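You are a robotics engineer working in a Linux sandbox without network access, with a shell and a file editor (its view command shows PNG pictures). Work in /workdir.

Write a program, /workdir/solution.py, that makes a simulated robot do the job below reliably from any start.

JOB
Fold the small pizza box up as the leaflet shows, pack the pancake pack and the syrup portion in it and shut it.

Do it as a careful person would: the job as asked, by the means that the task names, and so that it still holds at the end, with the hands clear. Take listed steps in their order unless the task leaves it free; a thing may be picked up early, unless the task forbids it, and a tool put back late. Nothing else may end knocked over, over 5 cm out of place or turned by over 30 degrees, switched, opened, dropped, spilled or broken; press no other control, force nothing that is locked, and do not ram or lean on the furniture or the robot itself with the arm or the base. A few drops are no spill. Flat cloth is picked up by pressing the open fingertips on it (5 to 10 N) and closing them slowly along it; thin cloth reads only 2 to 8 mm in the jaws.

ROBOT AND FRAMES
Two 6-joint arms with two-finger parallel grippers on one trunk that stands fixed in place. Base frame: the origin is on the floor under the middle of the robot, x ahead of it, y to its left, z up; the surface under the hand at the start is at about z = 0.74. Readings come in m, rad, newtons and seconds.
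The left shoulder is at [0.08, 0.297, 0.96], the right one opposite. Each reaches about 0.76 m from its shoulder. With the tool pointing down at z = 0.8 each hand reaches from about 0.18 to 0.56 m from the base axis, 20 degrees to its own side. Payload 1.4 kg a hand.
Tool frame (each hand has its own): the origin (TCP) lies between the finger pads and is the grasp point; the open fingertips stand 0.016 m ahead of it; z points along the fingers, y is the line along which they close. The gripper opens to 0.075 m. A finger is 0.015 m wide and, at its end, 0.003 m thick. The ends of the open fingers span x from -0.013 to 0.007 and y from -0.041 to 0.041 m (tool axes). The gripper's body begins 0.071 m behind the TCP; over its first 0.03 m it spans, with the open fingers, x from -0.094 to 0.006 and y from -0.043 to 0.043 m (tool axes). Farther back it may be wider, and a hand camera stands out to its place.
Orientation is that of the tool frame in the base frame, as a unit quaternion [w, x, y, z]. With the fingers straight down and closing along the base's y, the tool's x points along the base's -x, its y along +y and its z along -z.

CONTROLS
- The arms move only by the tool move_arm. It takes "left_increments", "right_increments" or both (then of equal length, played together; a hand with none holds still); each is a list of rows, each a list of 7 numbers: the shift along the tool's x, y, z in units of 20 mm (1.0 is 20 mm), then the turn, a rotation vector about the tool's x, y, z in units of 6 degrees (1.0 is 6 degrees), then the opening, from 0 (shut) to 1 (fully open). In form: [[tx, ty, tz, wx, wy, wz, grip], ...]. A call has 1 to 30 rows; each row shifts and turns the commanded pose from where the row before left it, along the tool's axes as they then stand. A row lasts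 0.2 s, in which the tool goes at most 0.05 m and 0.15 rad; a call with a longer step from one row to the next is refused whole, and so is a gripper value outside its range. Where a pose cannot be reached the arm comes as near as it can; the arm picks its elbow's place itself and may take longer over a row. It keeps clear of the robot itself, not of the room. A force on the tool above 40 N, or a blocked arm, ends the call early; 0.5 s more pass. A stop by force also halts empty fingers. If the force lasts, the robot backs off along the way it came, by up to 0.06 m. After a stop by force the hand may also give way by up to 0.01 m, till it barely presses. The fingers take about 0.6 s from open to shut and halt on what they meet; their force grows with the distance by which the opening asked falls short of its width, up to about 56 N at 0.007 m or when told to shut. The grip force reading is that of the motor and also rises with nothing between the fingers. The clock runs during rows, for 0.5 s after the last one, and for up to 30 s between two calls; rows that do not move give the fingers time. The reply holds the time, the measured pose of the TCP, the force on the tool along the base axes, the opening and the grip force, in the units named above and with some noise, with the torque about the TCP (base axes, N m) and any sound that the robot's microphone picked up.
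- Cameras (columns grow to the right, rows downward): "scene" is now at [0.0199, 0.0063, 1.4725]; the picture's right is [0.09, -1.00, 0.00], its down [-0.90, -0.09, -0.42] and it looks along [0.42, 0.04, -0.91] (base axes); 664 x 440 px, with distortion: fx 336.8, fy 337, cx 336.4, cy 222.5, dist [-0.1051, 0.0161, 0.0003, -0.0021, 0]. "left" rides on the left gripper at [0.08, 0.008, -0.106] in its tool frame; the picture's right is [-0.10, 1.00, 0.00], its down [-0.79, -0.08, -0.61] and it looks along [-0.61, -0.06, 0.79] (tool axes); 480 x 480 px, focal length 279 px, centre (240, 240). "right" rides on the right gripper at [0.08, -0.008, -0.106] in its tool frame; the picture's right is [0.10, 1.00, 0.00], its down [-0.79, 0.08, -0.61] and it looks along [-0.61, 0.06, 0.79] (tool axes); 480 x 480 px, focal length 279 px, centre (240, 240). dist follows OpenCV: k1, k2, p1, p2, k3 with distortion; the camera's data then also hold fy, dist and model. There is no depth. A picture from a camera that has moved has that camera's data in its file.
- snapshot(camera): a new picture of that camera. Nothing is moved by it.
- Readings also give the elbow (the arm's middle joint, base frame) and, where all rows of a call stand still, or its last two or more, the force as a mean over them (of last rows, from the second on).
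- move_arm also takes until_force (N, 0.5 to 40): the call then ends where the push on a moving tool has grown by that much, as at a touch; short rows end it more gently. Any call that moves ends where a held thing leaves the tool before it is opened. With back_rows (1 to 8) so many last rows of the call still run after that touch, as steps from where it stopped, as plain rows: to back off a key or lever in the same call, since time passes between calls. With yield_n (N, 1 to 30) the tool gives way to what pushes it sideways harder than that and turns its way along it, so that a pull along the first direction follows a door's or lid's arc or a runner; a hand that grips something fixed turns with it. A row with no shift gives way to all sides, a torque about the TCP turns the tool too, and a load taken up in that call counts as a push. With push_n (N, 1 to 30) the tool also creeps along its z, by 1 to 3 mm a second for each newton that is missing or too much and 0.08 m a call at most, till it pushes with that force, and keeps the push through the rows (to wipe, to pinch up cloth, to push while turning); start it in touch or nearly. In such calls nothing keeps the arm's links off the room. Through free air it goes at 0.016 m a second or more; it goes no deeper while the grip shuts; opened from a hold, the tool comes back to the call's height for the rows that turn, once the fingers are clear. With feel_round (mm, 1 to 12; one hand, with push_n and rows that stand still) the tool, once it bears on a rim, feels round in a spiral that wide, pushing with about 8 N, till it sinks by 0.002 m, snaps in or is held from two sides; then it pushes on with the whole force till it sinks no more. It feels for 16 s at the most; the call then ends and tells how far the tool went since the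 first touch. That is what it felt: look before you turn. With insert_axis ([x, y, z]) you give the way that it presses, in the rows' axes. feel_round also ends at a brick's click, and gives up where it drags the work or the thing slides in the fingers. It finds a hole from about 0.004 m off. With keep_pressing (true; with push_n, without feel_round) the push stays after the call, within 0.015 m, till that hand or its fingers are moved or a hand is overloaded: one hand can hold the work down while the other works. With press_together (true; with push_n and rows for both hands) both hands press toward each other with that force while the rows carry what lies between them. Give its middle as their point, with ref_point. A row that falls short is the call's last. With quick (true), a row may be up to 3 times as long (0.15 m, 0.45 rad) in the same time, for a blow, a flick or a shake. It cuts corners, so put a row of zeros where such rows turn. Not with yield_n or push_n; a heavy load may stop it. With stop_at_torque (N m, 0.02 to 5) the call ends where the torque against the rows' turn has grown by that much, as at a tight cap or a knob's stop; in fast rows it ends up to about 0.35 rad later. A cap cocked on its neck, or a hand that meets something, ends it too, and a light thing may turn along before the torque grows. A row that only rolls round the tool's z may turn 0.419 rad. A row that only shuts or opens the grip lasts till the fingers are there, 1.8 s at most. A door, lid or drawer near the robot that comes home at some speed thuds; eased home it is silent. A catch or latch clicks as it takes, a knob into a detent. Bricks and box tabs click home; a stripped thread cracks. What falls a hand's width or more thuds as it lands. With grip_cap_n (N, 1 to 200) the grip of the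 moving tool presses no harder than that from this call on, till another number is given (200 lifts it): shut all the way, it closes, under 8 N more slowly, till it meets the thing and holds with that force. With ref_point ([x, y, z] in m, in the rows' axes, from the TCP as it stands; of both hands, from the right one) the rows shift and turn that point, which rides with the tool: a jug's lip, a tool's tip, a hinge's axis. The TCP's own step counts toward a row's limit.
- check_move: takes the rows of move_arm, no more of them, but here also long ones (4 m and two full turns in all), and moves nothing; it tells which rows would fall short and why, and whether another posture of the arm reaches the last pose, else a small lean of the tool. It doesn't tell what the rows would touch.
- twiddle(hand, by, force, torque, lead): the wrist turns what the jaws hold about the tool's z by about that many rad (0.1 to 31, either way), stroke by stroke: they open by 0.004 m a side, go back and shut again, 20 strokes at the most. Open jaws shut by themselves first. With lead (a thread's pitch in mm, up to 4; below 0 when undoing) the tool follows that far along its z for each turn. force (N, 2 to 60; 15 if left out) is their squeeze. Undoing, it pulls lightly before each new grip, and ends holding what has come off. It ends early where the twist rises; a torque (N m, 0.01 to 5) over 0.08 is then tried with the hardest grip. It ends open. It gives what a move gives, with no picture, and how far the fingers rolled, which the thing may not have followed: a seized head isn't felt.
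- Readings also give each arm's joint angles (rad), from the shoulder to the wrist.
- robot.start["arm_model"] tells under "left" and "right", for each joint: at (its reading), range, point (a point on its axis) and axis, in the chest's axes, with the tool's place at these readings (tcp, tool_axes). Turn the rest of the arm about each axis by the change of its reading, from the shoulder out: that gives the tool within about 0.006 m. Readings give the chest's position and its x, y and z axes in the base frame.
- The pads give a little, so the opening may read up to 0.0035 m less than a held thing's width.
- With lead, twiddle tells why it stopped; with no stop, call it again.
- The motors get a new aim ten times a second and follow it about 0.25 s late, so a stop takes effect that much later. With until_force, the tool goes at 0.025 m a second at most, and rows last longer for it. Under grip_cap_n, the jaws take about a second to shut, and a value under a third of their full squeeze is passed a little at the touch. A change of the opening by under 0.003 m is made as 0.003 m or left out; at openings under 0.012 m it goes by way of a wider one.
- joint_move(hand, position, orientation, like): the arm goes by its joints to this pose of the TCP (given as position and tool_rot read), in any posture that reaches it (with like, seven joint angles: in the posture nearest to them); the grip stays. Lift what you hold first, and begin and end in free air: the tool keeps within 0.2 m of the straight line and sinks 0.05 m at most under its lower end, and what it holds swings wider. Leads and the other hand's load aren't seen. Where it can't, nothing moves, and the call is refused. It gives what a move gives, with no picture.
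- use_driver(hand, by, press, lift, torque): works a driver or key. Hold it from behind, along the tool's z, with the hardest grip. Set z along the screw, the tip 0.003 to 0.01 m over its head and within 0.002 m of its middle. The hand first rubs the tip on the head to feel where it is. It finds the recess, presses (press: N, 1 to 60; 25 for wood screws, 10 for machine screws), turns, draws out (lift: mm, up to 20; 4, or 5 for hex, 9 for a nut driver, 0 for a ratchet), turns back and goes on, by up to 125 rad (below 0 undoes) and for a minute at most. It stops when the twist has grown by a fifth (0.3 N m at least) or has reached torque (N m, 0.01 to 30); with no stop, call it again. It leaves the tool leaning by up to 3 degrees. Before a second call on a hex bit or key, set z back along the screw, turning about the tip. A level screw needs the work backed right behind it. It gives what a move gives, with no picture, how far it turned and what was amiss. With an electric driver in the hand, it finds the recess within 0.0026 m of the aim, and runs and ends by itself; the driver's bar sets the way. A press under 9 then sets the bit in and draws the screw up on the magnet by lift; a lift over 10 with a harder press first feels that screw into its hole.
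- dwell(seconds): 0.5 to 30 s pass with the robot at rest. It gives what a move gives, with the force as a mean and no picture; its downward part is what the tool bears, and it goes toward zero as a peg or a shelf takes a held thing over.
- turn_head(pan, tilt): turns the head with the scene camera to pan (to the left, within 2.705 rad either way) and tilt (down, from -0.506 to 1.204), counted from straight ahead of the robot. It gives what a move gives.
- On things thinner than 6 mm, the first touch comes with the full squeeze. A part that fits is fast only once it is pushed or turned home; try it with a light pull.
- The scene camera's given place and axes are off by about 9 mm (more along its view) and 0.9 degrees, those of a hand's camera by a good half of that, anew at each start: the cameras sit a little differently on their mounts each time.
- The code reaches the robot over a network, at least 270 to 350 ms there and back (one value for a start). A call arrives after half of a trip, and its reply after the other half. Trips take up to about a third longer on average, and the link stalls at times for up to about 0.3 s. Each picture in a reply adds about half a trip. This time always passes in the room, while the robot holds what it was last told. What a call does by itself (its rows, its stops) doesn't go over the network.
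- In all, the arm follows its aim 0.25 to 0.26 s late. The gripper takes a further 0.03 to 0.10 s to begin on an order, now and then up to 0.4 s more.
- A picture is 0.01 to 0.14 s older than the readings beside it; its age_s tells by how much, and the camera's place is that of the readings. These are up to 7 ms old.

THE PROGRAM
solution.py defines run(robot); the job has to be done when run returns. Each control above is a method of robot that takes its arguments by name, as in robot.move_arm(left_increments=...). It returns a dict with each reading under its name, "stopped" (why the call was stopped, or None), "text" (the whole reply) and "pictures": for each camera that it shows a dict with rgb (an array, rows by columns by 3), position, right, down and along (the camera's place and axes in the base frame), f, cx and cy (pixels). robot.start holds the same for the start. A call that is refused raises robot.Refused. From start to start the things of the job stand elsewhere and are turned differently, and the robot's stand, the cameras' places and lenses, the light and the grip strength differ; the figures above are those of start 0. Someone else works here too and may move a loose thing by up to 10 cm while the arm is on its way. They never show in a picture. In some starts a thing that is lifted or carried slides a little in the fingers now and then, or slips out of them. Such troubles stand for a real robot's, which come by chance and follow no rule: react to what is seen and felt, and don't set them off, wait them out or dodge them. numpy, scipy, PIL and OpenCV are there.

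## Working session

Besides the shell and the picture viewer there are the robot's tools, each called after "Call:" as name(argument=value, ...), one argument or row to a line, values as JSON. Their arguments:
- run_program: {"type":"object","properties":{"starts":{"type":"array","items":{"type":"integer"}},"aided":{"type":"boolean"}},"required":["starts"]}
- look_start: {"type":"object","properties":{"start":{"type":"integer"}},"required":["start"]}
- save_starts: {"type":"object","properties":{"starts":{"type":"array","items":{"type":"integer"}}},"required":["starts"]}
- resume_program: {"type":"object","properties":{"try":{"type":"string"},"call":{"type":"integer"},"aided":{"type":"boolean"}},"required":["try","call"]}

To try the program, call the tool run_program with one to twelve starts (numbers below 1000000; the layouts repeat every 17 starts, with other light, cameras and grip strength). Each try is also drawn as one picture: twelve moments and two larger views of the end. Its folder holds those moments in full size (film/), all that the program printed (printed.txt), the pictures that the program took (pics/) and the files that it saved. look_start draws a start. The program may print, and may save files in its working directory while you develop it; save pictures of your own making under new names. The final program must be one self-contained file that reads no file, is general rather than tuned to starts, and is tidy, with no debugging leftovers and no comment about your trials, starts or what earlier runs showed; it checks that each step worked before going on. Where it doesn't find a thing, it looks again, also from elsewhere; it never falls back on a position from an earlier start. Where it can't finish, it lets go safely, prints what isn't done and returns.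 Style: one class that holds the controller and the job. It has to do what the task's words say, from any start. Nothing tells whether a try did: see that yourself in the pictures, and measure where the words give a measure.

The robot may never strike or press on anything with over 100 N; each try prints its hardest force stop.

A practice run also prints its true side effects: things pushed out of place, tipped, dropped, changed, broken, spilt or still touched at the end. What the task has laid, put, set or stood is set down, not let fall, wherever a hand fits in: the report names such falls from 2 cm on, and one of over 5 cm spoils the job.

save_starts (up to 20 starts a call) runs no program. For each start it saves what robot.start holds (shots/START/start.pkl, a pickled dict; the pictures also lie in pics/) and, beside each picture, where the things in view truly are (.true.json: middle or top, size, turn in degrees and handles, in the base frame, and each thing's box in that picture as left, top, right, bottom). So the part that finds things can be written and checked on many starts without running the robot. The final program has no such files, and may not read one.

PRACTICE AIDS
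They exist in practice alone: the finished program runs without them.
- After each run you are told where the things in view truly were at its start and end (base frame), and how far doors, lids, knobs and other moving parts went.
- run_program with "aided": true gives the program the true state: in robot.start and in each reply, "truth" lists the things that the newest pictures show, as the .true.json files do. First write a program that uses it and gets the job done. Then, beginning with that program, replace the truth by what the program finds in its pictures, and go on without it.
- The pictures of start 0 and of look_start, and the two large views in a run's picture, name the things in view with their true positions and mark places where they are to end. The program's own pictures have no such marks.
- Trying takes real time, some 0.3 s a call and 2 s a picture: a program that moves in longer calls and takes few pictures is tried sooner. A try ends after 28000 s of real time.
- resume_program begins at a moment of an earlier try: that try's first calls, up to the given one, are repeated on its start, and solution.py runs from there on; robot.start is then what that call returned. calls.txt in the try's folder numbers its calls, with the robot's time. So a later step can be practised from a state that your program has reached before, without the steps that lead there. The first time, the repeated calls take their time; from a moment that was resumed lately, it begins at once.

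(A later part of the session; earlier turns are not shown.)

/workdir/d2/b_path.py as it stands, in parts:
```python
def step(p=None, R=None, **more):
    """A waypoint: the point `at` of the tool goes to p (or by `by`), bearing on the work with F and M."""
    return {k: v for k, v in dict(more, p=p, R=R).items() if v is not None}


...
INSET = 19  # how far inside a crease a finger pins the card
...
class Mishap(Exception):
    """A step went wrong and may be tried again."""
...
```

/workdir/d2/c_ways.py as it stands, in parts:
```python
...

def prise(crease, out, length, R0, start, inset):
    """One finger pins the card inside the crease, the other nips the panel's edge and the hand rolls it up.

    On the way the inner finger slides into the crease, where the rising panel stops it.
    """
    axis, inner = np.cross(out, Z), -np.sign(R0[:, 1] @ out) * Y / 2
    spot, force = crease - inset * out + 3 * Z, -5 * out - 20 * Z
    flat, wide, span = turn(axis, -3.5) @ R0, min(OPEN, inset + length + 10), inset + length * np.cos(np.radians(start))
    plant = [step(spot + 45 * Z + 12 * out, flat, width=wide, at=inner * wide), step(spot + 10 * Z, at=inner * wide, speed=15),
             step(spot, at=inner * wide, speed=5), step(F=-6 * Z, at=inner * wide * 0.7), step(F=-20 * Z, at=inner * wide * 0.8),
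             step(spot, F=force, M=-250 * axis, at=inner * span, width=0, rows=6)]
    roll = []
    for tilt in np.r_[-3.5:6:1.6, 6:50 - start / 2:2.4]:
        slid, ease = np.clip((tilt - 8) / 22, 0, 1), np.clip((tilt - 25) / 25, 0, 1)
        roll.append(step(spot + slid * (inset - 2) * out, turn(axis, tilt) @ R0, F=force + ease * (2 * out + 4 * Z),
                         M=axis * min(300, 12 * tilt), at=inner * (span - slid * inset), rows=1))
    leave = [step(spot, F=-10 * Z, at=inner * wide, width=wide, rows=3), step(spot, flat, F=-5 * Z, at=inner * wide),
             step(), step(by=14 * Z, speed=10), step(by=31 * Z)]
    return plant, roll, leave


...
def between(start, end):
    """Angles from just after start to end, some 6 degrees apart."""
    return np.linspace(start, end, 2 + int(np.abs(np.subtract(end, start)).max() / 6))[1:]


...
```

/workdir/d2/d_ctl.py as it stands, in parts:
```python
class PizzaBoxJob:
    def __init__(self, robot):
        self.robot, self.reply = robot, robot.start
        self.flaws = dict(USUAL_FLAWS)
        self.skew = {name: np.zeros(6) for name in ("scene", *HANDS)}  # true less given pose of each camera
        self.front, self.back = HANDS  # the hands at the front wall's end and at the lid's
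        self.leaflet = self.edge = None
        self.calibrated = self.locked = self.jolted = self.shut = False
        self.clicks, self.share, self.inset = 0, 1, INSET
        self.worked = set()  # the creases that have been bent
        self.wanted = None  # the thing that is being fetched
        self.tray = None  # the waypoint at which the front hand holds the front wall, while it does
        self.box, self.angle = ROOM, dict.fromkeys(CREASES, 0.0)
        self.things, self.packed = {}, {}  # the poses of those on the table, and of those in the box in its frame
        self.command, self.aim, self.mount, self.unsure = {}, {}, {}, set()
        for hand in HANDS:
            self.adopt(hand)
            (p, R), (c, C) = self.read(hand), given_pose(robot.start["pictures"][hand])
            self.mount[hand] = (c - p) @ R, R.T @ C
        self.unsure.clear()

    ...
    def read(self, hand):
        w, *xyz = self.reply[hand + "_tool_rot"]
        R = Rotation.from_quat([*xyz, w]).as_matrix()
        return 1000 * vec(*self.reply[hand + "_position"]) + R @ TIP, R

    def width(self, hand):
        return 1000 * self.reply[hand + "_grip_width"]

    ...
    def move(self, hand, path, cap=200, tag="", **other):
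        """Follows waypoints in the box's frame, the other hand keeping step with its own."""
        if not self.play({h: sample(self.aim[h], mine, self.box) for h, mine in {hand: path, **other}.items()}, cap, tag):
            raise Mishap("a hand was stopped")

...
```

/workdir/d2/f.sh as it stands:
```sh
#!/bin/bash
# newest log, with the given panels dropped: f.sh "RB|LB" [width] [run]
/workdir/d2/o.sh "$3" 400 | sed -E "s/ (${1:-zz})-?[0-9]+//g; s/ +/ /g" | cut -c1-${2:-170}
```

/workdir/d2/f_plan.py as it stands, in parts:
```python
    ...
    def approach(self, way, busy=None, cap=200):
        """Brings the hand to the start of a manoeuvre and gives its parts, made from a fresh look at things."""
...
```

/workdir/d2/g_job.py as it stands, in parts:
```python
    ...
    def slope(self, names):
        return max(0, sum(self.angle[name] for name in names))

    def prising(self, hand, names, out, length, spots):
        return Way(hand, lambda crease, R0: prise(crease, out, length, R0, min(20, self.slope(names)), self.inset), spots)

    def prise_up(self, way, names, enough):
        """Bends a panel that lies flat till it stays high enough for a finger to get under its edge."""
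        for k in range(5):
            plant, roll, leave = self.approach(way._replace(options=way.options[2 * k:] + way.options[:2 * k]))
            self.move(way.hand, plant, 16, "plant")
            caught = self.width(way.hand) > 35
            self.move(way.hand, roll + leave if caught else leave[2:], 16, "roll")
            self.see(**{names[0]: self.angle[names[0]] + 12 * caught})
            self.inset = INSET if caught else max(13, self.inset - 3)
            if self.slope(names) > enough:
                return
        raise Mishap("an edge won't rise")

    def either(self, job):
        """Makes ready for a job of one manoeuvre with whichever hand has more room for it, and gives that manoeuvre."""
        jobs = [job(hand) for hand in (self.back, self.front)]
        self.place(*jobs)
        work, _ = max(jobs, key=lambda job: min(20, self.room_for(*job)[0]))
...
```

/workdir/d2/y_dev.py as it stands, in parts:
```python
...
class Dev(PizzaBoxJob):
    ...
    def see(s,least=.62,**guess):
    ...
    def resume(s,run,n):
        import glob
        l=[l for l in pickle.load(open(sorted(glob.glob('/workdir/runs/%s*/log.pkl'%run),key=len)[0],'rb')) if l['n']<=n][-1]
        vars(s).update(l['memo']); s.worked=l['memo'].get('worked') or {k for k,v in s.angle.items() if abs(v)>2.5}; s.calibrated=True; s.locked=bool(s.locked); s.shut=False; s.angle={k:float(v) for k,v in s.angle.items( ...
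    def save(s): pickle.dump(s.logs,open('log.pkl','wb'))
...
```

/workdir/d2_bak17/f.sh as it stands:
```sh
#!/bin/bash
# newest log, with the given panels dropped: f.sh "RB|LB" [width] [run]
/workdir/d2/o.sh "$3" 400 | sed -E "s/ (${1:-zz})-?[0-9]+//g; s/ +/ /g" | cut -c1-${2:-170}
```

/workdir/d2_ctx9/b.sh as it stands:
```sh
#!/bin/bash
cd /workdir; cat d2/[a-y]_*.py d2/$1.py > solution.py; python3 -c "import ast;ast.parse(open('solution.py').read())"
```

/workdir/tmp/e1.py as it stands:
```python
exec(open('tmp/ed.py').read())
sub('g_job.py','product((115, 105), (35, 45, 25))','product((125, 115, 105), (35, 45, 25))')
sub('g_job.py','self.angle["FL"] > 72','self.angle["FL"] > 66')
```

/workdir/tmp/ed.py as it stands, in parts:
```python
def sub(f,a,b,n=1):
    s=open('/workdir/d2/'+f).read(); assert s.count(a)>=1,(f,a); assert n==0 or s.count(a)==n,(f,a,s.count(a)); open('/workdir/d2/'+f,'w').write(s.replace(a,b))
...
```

```bash
cd /workdir; cat d2/e4.py; cat tmp/pr.py; python3 tmp/pr.py 122; cat tmp/s.sh tmp/f.sh; cat d2/f_plan.py
```

```text
def experiment(j):
    j.resume(*RES); j.park('right'); j.see()
    way,lift,hold=j.front_ways()
    for k in range(3):
        plant,roll,leave=j.approach(lift); g=PRE.get('g',1); cap=PRE.get('cap',16); lat=PRE.get('lat',1)
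        f=lambda path:[dict(s,F=s['F']*(lat,lat,g)) if 'F' in s else s for s in path]
        plant,roll=f(plant),f(roll)
        j.move('left',plant,cap,'plant')
        j.move('left',roll[:12],cap,'roll12'); j.move('left',roll[12:],cap,'roll')
        j.move('left',leave,cap); j.see(IW=j.angle['IW']+12)
        if j.angle['IW']>10: break
import re,sys,glob
for d in sorted(glob.glob('/workdir/runs/%s_start*'%sys.argv[1])):
    L=open(d+'/out.txt').read().splitlines(); o=[]
    for i,l in enumerate(L):
        if l.startswith('plant'):
            m=re.match(r'plant\[(\d+)\] (\w)\[(.*?)\] e\[(.*?)\] F\[(.*?)\] ?(w\S+)?(?: r\[(.*?)\])? \| box\[(.*?)\] y(\S+)',l)
            p=[int(v) for v in m[3].split()]; n='IW' if p[1]<-120 else 'FL' if p[1]>250 else 'RS' if p[0]>0 else 'LS'
            s=next(x for x in L[i+1:] if 'see[' in x); b=re.search(r'box\[(.*?)\]',s)[1]
            a=[re.search(k+r'(-?\d+)',s.split('sh')[0]) for k in (n,'RS' if n=='LS' else 'LS')]
            dd=[int(x)-int(y) for x,y in zip(b.split(),m[8].split())]
            o.append('%s%s e[%s] F%s %s%s d%d>%s'%(m[2],n,m[4],m[5].split()[2],m[6],' r[%s]'%m[7] if m[7] else '',(dd[0]**2+dd[1]**2)**.5,a[0][1] if a[0] else 0))
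    print(d[-7:],[l for l in L if l.startswith('gauge')][0][5:],' | '.join(o[:4]+o[-2:] if len(o)>6 else o))
_start0  [-1 -3 0] chi2 0.5 18 lRS e[4 -1 1] F-21 w66/12 d5>16 | lRS e[4 -1 1] F-20 w65/11 d10>24 | lLS e[1 -3 -2] F-18 w65/12 d7>15 | lIW e[2 -4 1] F-20 w64/9 d7>18
_start1  [12 1 0] chi2 1.0 19 lLS e[-3 -2 0] F-21 w65/12 d10>19 | lRS e[-1 -2 -2] F-21 w65/14 d6>20 | lRS e[0 -4 -2] F-20 w61/10 d6>33 | lIW e[-2 -4 2] F-25 w67/16 d19>4 | lIW e[-1 -4 2] F-21 w67/10 d12>17 | rFL e[1 4 1] F-21 w57/14 d9>20
start10  [-7 0 0] chi2 0.6 18 rRS e[2 4 -3] F-19 w62/15 d5>19 | rLS e[-2 1 -4] F-18 w65/11 d4>0 | rLS e[-2 2 -3] F-19 w64/13 d6>20 | lIW e[4 -1 -4] F-17 w67/11 d9>16 | rFL e[2 4 -1] F-20 w58/10 d5>18
start11  [-2 5 0] chi2 0.5 18 lLS e[1 4 -4] F-18 w66/15 d11>13 | lLS e[1 4 -4] F-19 w65/10 d8>24 | lRS e[4 3 -3] F-19 w60/12 d7>18 | lRS e[3 4 -2] F-18 w61/9 d3>27 | rIW e[3 -1 -2] F-18 w65/11 d5>17 | lFL e[2 5 0] F-19 w57/12 d5>20
_start2  [2 -2 0] chi2 0.4 17 lRS e[3 -4 1] F-24 w68/10 d7>18 | lRS e[5 -3 1] F-20 w64/11 d10>26 | lLS e[1 -2 -2] F-20 w67/10 d5>18 | lIW e[2 0 0] F-21 w67/9 d9>17 | rFL e[0 4 2] F-24 w62/14 d9>23
_start4  [-2 2 0] chi2 0.4 18 rRS e[5 4 -1] F-19 w66/14 d5>16 | rRS e[5 6 -1] F-20 w64/13 d7>26 | rLS e[2 3 -4] F-20 w66/14 d6>20 | lIW e[2 -3 0] F-21 w64/12 d5>17 | rFL e[5 2 0] F-17 w61/14 d15>20
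_start6  [-10 4 0] chi2 0.6 17 rRS e[5 4 -3] F-19 w66/13 d2>20 | rLS e[1 2 -4] F-19 w65/14 d4>20 | lIW e[3 1 -3] F-17 w68/13 d3>16 | rFL e[3 3 0] F-21 w60/13 d7>13 | rFL e[3 3 -1] F-20 w59/13 d9>25
_start7  [-5 4 0] chi2 0.5 18 lRS e[5 -3 -1] F-18 w63/10 d4>11 | lRS e[5 -2 -1] F-19 w62/10 d7>22 | lLS e[1 -3 -4] F-18 w67/10 d7>12 | lLS e[1 -3 -3] F-17 w66/11 d9>21 | lIW e[4 2 -6] F-18 w68/11 d6>15 | rFL e[3 5 1] F-20 w59/10 d10>22
_start8  [-4 -2 0] chi2 0.5 18 rRS e[6 5 0] F-23 w66/12 d5>16 | rRS e[6 5 -1] F-22 w65/10 d8>25 | rLS e[1 1 -3] F-19 w67/11 d8>19 | lIW e[2 -3 1] F-22 w64/11 d5>17 | rFL e[1 3 0] F-20 w61/12 d9>17 | rFL e[0 3 0] F-21 w60/13 d10>25
_start9  [4 -7 0] chi2 0.7 18 rRS e[1 3 -1] F-20 w67/12 d7>18 | rLS e[-1 1 -2] F-18 w66/13 d6>18 | lIW e[1 1 -3] F-19 w66/14 d34>0 | lIW e[2 2 -3] F-19 w68/13 d24>0 | lIW e[2 1 -3] F-19 w65/13 d6>17 | rFL e[2 4 2] F-24 w61/15 d10>22
#!/bin/bash
# summary of a run
for d in runs/$1_start*; do echo "$d: $(grep -E "==|MISHAP|UNFIN|Error|Refused|END" $d/out.txt | sed -E 's/ *# == .* ([0-9]+)$/@\1/; s/ *# MISHAP (.*)/[\1]/; s/END robot//' | tr '\n' ' ' | cut -c1-600)"; done
#!/bin/bash
# compact log of the late steps
grep -vE "^travel" runs/$1/out.txt | sed -E 's/RS(8[7-9]|9[0-2]) LS(8[7-9]|9[0-2]) RF(8[7-9]|9[0-2]) LF(8[7-9]|9[0-2]) //; s/FW(89|90|91) WT[0-9]+ IW(9[0-9]|10[0-9]) //; s/RB(8[4-9]|90) LB(8[4-9]|90) //' | cut -c1-${2:-190}

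    # ---- Choosing how to do a thing, and where on the table

    def choose(self, way, busy=None, enough=20):
        """The room, the option and the rows of the first option with enough room, else of the one with most.

        `busy` holds the rows that the other hand goes through meanwhile; the hand itself then counts as at its path's end.
        """
        best = -np.inf, None, None
        for option in way.options:
            rows = self.rows(way.hand, sum(way.make(*option), []))
            room = min(self.room({way.hand: columns(rows, 0)}).values())
            if busy and room > best[0]:
                mine = rows[-1:] if len(busy) > 1 else rows
                room = min(room, self.room({way.hand: columns(mine, 0), self.other(way.hand): columns(busy, 0)})["arms"] + 8)
            if room > best[0]:
                best = room, option, rows
            if room >= enough:
                break
        return best

    def other(self, hand):
        return self.front if hand == self.back else self.back

    def room_for(self, work, hold=None):
        """The room for some manoeuvres of one hand and for the other hand's hold, and the rows of the former."""
        rooms, options, _ = zip(*map(self.choose, work))
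        rows = sum((self.rows(way.hand, sum(way.make(*option)[:way.held], [])) for way, option in zip(work, options) if way.held != 0), [])
        return min(*rooms, self.choose(hold, rows)[0] if hold else 99), rows

    def approach(self, way, busy=None, cap=200):
        """Brings the hand to the start of a manoeuvre and gives its parts, made from a fresh look at things."""
        for _ in range(4):
            room, option, rows = self.choose(way, busy or [self.aim[self.other(way.hand)]])
            self.note("choose", round(room)) if room < 8 else 0
            if room < -12:
                raise Mishap("there is no room")
            far = np.linalg.norm(rows[0][0] - self.aim[way.hand][0]) > 30
            self.travel(way.hand, way.make(*option)[0][0], cap=cap)
            if far:
                self.see()
            parts = way.make(*option)
            rows = self.rows(way.hand, sum(parts, []))
            if np.linalg.norm(rows[0][0] - self.aim[way.hand][0]) < 12 and self.margin({way.hand: rows}) > -20:
                return parts
        raise Mishap("things keep moving")

    def room_at(self, way, origins, axes, enough=30):
        """Roughly, the room for a manoeuvre with the box at each of many places."""
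        best, mirror = np.full(len(origins), -99.0), mirroring(self.box[1])
        for option in way.options:
            left = best < enough
            if left.any():
                p, R, wrench, width = columns(extremes(self.rows(way.hand, sum(way.make(*option), []), ROOM)), 0)
                turned = lambda v: v @ axes[left].swapaxes(1, 2)
                p, wrench = origins[left, None] + turned(p), np.concatenate([turned(wrench[:, :3]), mirror[1] * turned(wrench[:, 3:])], -1)
                room = self.room({way.hand: (p, axes[left, None] @ R * mirror, wrench, np.broadcast_to(width, p.shape[:-1]))})
                best[left] = np.maximum(best[left], np.min(list(room.values()), 0))
        return best

    def card_room(self, origins, axes):
        """How far the card keeps from the leaflet, the things and the robot, and its floor from the table's edge."""
        card = np.concatenate([t + CARD[name] @ Q.T for name, (t, Q) in placements(self.angle, ROOM).items()])
        card = origins[:, None] + card @ axes.swapaxes(1, 2)
        room = [self.off_leaflet(card), card[..., 0] - np.where(card[..., 2] > 830, 180, 105), (card[:, :len(CARD["floor"])] - self.edge[0]) @ self.edge[1] + 10]
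        return np.min([part.min(1) for part in room + [self.off_thing(name, card) for name in self.things]], 0)

    def drags(self):
        """The holds with which the box can be slid: on the tray's front, on a raised side, or else on the flat card."""
        if self.tray:
            return [self.tray_hold()]
        names = [name for name in ("RS", "LS") if self.angle[name] > 55] or [name for name in ("RS", "LS") if self.angle[name] > 15]
        drags = [Way(hand, lambda name, *how: side_grip(name, self.angle[name], *how), [(name, y * end, lean * end)])
                 for name in names for hand, end in ((self.back, 1), (self.front, -1)) for y, lean in ((10, 15), (40, 28))]
        pins = [Way(hand, lambda *how: [pin(*how, 6, 60), UNPIN], [(vec(x, 30 * end, 3), down(-90 * end + swing, 15))])
                for hand, end in ((self.back, 1), (self.front, -1)) for x in (0, -45) for swing in (-40 * end, 0)]
        roomy = lambda ways, least: [way for way in ways if self.choose(way)[0] > least]
        return roomy(drags, 2) or roomy(drags, -5) or roomy(pins, -5)

    def better_place(self, jobs, enough):
        """A drag, and the places and turns through which it takes the box to more room; None if there is none.

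        Each job is some work and a hold, and room for any one of them will do.
        """
        (origin, axes), here = self.box, max(self.room_for(*job)[0] for job in jobs)
        drags = here < enough and self.drags()
        if not drags:
            return None
        turns = 0 if isinstance(drags[0].options[0][0], np.ndarray) else 10
        grid = np.array(product(range(-13, 14), range(-12, 13), range(-turns, turns + 1)))
        origins, frames = origin + grid * (20, 25, 0), turn(Z, 8 * grid[:, 2]) @ axes
        aside = lambda p: np.abs(p * mirroring(axes) - (410, 70, TABLE))
        near = (aside(origins) < np.maximum((135, 160, 1), aside(origin) + 1)).all(1) & (frames[:, 0, 0] < max(-0.68, axes[0, 0] + 0.01)) | (np.abs(grid) < 2).all(1)
        grid, origins, frames = grid[near], origins[near], frames[near]
        card, start = self.card_room(origins, frames), np.abs(grid).sum(1).argmin()
        a, b = cKDTree(grid).query_pairs(1.8, output_type="ndarray").T
        costs, before = [], []
        for drag in drags:
            p, R, wrench, width = self.rows(drag.hand, drag.make(*drag.options[0])[0], ROOM)[-1]
            reach = self.room_at(Way(drag.hand, lambda: [[step(p, R, width=width)]], [()]), origins, frames)
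            toll = 0.45 + np.maximum(12 - card, 0) / 3 + np.maximum(14 - reach, 0) / 3
            graph = coo_matrix((np.linalg.norm(grid[a] - grid[b], axis=1) * (toll[a] + toll[b]) / 2, (a, b)), (len(grid),) * 2)
            for found, part in zip((costs, before), dijkstra(graph, False, start, True)):
                found.append(part)
        cost, best = np.min(costs, 0), (here + 2, None)
        for work, hold in jobs:
            room = np.minimum(card + 5, 30)
            for way in work + [hold] * bool(hold):
                left = room - cost > max(best[0], -40)
                room[~left] = -np.inf
                room[left] = np.minimum(room[left], self.room_at(way, origins[left], frames[left]))
            for _ in range(24):
                i = (room - cost).argmax()
                if min(room[i], 20) - cost[i] > best[0]:
                    self.box = origins[i], frames[i]
                    best = max(best, (min(room[i], self.room_for(work, hold)[0], 20) - cost[i], i), key=lambda pair: pair[0])
                    room[np.abs(grid - grid[i]).max(1) < 2] = -np.inf
        self.box, route = (origin, axes), [best[1]]
        if best[1] is None:
            return None
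        self.note("place", round(here), "->", round(best[0] + cost[best[1]]), "cost", round(cost[best[1]]), grid[best[1]])
        which = np.argmin(costs, 0)[best[1]]
        while route[-1] != start:
            route.append(before[which][route[-1]])
        return drags[which], origins[route[::-1]], 8 * grid[route[::-1], 2]

    def place(self, *jobs):
        """Slides the box over the table till there is room for one of these jobs."""
        for enough in (12, 4, 0, -5):
            found = self.better_place(jobs, enough)
            if not found:
                return
            drag, origins, spins = found
            hand, release = drag.hand, []
            self.park(self.other(hand))
            if not self.tray:
                grip, release = self.approach(drag)
                self.move(hand, grip, tag="drag")
            (origin, axes), (p, R, wrench, width) = self.box, self.aim[hand]
            if np.linalg.norm(origin - origins[0]) < 15 and self.width(hand) > 0.8:
                stops = np.c_[origins, spins]
                stops = np.concatenate([np.linspace(a, b, 4)[1:] for a, b in zip(stops, stops[1:])] + [stops[-1:]] * 2)
                force = min(-3, wrench[2]) * (Z - 0.45 * unit(origins[-1] - origins[-2]))
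                rows = [(goal + Q @ (p - origin), Q @ R, np.r_[force, 0 * Z], width) for goal, Q in zip(stops[:, :3], turn(Z, stops[:, 3]))]
                self.box = origins[-1], turn(Z, spins[-1]) @ axes
                if not self.play({hand: rows}, TRAY_GRIP if self.tray else 200, "slide"):
                    raise Mishap("the box is stuck")
            if release:
                self.move(hand, release)
            name = drag.options[0][0]
            self.see(**{name: max(35, self.angle[name])} if isinstance(name, str) else {})
```

```bash
cd /workdir; tmp/f.sh 125_start7 200 | tail -20; tmp/f.sh 124_start7 200 | tail -20; cat d2/b_path.py | head -60
```

```text
plant[235] l[4 -156 -4] e[4 1 -5] F[2 5 -21] w68/12 | box[407 146] y153 RS72 LS72 RF68 LF68 RB66 LB66  
roll12[236] l[14 -146 3] e[14 13 -10] F[-1 4 -22] w45/0 r[3 -3 0] | box[408 143] y155 RS72 LS80 RF68 LF72 RB66 LB66  
roll[237] l[22 -138 8] e[22 18 -15] F[-5 -1 -21] r[5 -3 1] | box[410 145] y155 RS72 LS92 RF68 LF81 RB66 LB66  
   see[240] box[410 142] y155 RS72 LS72 RF67 LF68 RB66 LB66 sh1.00 
plant[242] l[5 -158 -4] e[5 0 -5] F[1 3 -21] w66/11 | box[411 144] y155 RS72 LS72 RF67 LF68 RB66 LB66  
roll12[243] l[6 -156 7] e[6 4 -6] F[3 5 -20] w60/10 | box[411 144] y155 RS72 LS72 RF67 LF68 RB66 LB66 WT13 IW14  
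  tight {'l strain': 2}
roll[244] l[3 -154 16] e[3 3 -6] F[2 6 -15] w45/13 | box[409 141] y155 RS72 LS72 RF67 LF68 RB65 LB66 WT5 IW47  
   see[247] box[406 139] y155 RS72 LS72 RF67 LF68 RB65 LB66 IW19 sh1.00 
END robot 695 s, real 36 s, cpu 6 s, calls 247
   see[250] box[406 139] y155 RS72 LS72 RF67 LF68 RB65 LB66 IW19 sh1.00 
down[252] l[8 -165 -1] e[8 -6 -1] F[0 -3 -20] w74/0 r[1 -3 -1] | box[418 125] y155 RS72 LS72 RF66 LF68 RB66 LB66  
plant[253] l[10 -167 -3] e[10 -10 -4] F[2 6 -18] w53/3 r[0 -3 -2] | box[420 128] y155 RS72 LS72 RF66 LF68 RB66 LB66  
roll4[255] l[15 -161 -2] e[15 -3 -6] F[3 6 -19] w30/11 r[4 -4 -1] | box[412 116] y155 RS72 LS72 RF66 LF68 RB65 LB66  
roll7[257] l[13 -153 -1] e[13 4 -7] F[2 3 -18] w11/0 r[4 -4 -2] | box[412 116] y155 RS72 LS72 RF66 LF68 RB65 LB66  
roll11[259] l[14 -149 -1] e[14 10 -12] F[3 2 -15] r[6 -4 -2] | box[412 117] y155 RS72 LS72 RF66 LF68 RB65 LB66  
roll16[261] l[14 -148 0] e[14 13 -16] F[3 3 -14] r[7 -4 -2] | box[412 117] y155 RS72 LS72 RF66 LF68 RB65 LB66  
  tight {'arms': 0}
roll40[262] l[17 -147 0] e[17 9 -22] F[-1 2 -11] r[17 -4 0] | box[413 116] y156 RS72 LS75 RF66 LF69 RB65 LB66 [('left hand out of reach, a', 'row 7 (row 7: the arm would meet the other arm; short by 0
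  File "solution.py", line 2039, in run
    try: experiment(j)
         ~~~~~~~~~~^^^
  File "solution.py", line 2056, in experiment
    j.move('left',roll[a:b],cap,'roll%d'%b)
    ~~~~~~^^^^^^^^^^^^^^^^^^^^^^^^^^^^^^^^^
  File "solution.py", line 946, in move
    raise Mishap("a hand was stopped")
<run_path>.Mishap: a hand was stopped

END robot 700 s, real 40 s, cpu 7 s, calls 262
   see[266] box[397 96] y163 RS68 LS72 RF62 LF68 RB65 LB66 sh0.95 ERR  MOVED36

def step(p=None, R=None, **more):
    """A waypoint: the point `at` of the tool goes to p (or by `by`), bearing on the work with F and M."""
    return {k: v for k, v in dict(more, p=p, R=R).items() if v is not None}


def mirroring(axes):
    return vec(1, np.sign(np.linalg.det(axes)), 1)


def sample(start, steps, frame):
    """Rows (fingertip place, axes, wrench, opening) in the room for waypoints in a frame, which may be a mirrored one."""
    origin, axes = frame
    p, R, wrench, width = start
    rows, mirror = [], mirroring(axes)
    for s in steps:
        at = mirror * s.get("at", 0)
        R1 = axes @ s["R"] * mirror if "R" in s else R
        a = p + R @ at
        b = origin + axes @ s["p"] if "p" in s else a + axes @ s.get("by", 0 * X)
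        force = axes @ s.get("F", 0 * X)
        wrench1 = np.r_[force, np.cross(R1 @ at, force) + mirror[1] * axes @ s.get("M", 0 * X)]
        width, spin = s.get("width", width), logm(R.T @ R1)
        n = s.get("rows") or int(np.ceil(max(1, np.linalg.norm(b - a) / s.get("speed", 40), np.linalg.norm(spin) / 0.12,
                                             np.linalg.norm(force - wrench[:3]) / 4)))
        share = np.arange(1, n + 1)[:, None] / n
        for u, Q in zip(share, R @ expm(share * spin)):
            rows.append((a + (b - a) * u - Q @ at, Q, wrench + (wrench1 - wrench) * u, width))
        p, R, wrench, width = rows[-1]
    return rows


def columns(rows, n, which=range(4)):
    """Rows as arrays, the last one repeated till there are n."""
    return [np.array([row[i] for row in rows + rows[-1:] * (n - len(rows))]) for i in which]


def extremes(rows, n=9):
    """The few rows that differ most from each other."""
    marks = np.array([np.r_[p, 200 * R[:, 2], 100 * R[:, 1], 5 * wrench[:3]] for p, R, wrench, _ in rows])
    chosen, gaps = [], np.linalg.norm(marks - marks.mean(0), axis=1)
    for _ in range(min(n, len(rows))):
        chosen.append(gaps.argmax())
        gaps = np.linalg.norm(marks[:, None] - marks[chosen], axis=2).min(1)
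    return [rows[i] for i in chosen]


def hinge(out, angle):
    """Direction along a panel that has risen by angle from pointing `out`, and its upper face's normal."""
    c, s = np.cos(np.radians(angle)), np.sin(np.radians(angle))
    return out * c + Z * s, Z * c - out * s


ROOM = (0 * X, np.eye(3))
TABLE_TOP = (vec(420, 0, TABLE), np.eye(3))
HANDS = ("left", "right")
OPEN = 75.0
TRAY_GRIP, SOFT_GRIP = 20, 5  # newtons
# The sides from which a hand's camera is aimed at things: swing, pitch and roll.
VIEWPOINTS = (0, 10, 0), (60, 10, 0), (35, 28, -25), (0, 10, -35), (-60, 10, 0), (-35, 28, 25), (0, 10, 35), (0, -15, 0), (0, 35, 0)
```

```bash
cd /workdir; cp -r d2 d2_bak18; cat > tmp/e.py <<'EOF'
exec(open('tmp/ed.py').read())
sub('c_ways.py','def prise(crease, out, length, R0, start, inset):','def prise(crease, out, length, R0, start, inset, press):')
sub('c_ways.py','-5 * out - 20 * Z\n','-5 * out - press * Z\n')
sub('c_ways.py','step(F=-20 * Z, at=inner * wide * 0.8)','step(F=-press * Z, at=inner * wide * 0.8)')
sub('g_job.py','min(20, self.slope(names)), self.inset), spots)','min(20, self.slope(names)), self.inset, self.press), spots)')
between('g_job.py','        for k in range(5):\n            plant, roll','        raise Mishap("an edge','''        for k in range(5):
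            before = self.slope(names)
            plant, roll, leave = self.approach(way._replace(options=way.options[2 * k:] + way.options[:2 * k]))
            self.move(way.hand, plant, 16, "plant")
            span = self.width(way.hand)
            if span > 35:
                self.move(way.hand, roll[:12], 16, "roll12")
            caught = self.width(way.hand) > max(35, span - 16)
            self.move(way.hand, roll[12:] + leave if caught else leave[2 * (span <= 35):], 16, "roll")
            self.see(**{names[0]: self.angle[names[0]] + 12 * caught})
            self.inset = INSET if span > 35 else max(13, self.inset - 3)
            self.press = PRESS if self.slope(names) > before + 4 else PRESS + 4
            if self.slope(names) > enough:
                return
''')
sub('d_ctl.py','self.clicks, self.share, self.inset = 0, 1, INSET','self.clicks, self.share, self.inset, self.press = 0, 1, INSET, PRESS')
EOF
python3 tmp/e.py; grep -n "INSET" d2/*.py; sed -n 1,48p d2/c_card.py; cat tmp/ed.py
```

```text
d2/b_path.py:61:INSET = 19  # how far inside a crease a finger pins the card
d2/d_ctl.py:10:        self.clicks, self.share, self.inset, self.press = 0, 1, INSET, PRESS
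d2/g_job.py:43:            self.inset = INSET if span > 35 else max(13, self.inset - 3)

# ---- The blank. Its frame has x toward the right side, y toward the lid and z up from the table.
def mirrored(points):
    return [(-x, y) for x, y in reversed(points)]


def symmetric(points):
    return points + mirrored(points)


SIDE = [(81.5, -83.2), (132.1, -83.2), (132.1, 83.2), (81.5, 83.2)]
BACK_EAR = [(84.5, 83.2), (130.2, 83.2), (130.2, 123), (120, 142), (84.5, 142)]
FRONT_EAR = [(x, -y) for x, y in reversed(BACK_EAR)]
WING = [(77.2, 144), (88, 147.5), (98, 155), (109, 170), (119.5, 192), (119.5, 277), (77.2, 293)]
# For each panel: the one it hangs on, a point of its crease, the way it points when flat, and its outline.
PANELS = {
    "floor": (None, None, None, symmetric([(81.5, -86.5), (81.5, 86.5)])),
    "RS": ("floor", (81.5, 0), X, SIDE), "LS": ("floor", (-81.5, 0), -X, mirrored(SIDE)),
    "RF": ("RS", (0, -83.2), -Y, FRONT_EAR), "LF": ("LS", (0, -83.2), -Y, mirrored(FRONT_EAR)),
    "RB": ("RS", (0, 83.2), Y, BACK_EAR), "LB": ("LS", (0, 83.2), Y, mirrored(BACK_EAR)),
    "FW": ("floor", (0, -86.5), -Y, symmetric([(82.5, -137.5), (82.5, -86.5)])),
    "WT": ("FW", (0, -137.5), -Y, symmetric([(78.5, -144.4), (78.5, -137.5)])),
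    "IW": ("WT", (0, -144.4), -Y, symmetric([(27, -192.4), (28, -195.4), (60, -195.4), (61.5, -192.4), (75.5, -192.4), (78.5, -144.4)])),
    "BW": ("floor", (0, 86.5), Y, symmetric([(81.5, 86.5), (81.5, 137.6)])),
    "LID": ("BW", (0, 137.6), Y, symmetric([(77.2, 137.6), (77.2, 300.7)])),
    "RW": ("LID", (77.2, 0), X, WING), "LW": ("LID", (-77.2, 0), -X, mirrored(WING)),
    "FL": ("LID", (0, 300.7), Y, symmetric([(71, 300.7), (60, 343)]))}


def placements(angle, box):
    """Where each panel's flat coordinates go, as a shift and a rotation, for these crease angles."""
    placed = {"floor": box}
    for name, (parent, point, out, _) in PANELS.items():
        if parent:
            (t, R), p, Q = placed[parent], vec(*point, 1.5), turn(np.cross(out, Z), angle[name])
            placed[name] = t + R @ (p - Q @ p), R @ Q
    return placed


def scatter(outline, gap=14):
    """Points all over a convex outline."""
    corners = np.c_[outline, np.full(len(outline), 1.5)]
    rim = np.concatenate([np.linspace(a, b, 2 + int(np.linalg.norm(b - a) / gap))[:-1] for a, b in zip(corners, np.roll(corners, -1, 0))])
    grid = np.mgrid[-140:140:2 * gap, -200:350:2 * gap, 1.5:2].reshape(3, -1).T
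    return np.r_[rim, [p for p in grid if cv2.pointPolygonTest(np.float32(outline), p[:2], False) > 0] or rim[:1]]


CARD = {name: scatter(panel[3]) for name, panel in PANELS.items()}
def sub(f,a,b,n=1):
    s=open('/workdir/d2/'+f).read(); assert s.count(a)>=1,(f,a); assert n==0 or s.count(a)==n,(f,a,s.count(a)); open('/workdir/d2/'+f,'w').write(s.replace(a,b))
def between(f,a,b,new):
    s=open('/workdir/d2/'+f).read(); i=s.index(a); k=s.index(b,i+1) if b else len(s); open('/workdir/d2/'+f,'w').write(s[:i]+new+s[k:])
```

```bash
cd /workdir; cat > tmp/e.py <<'EOF'
exec(open('tmp/ed.py').read())
sub('b_path.py','INSET = 19  # how far inside a crease a finger pins the card','INSET, PRESS = 19, 20  # how far inside a crease a finger pins the card, and how hard')
sub('y_dev.py',"s.inset=l['memo'].get('inset',19);","s.inset=l['memo'].get('inset',19); s.press=l['memo'].get('press',20);")
EOF
python3 tmp/e.py; d2/b.sh e1
```

```text
(no output)
```

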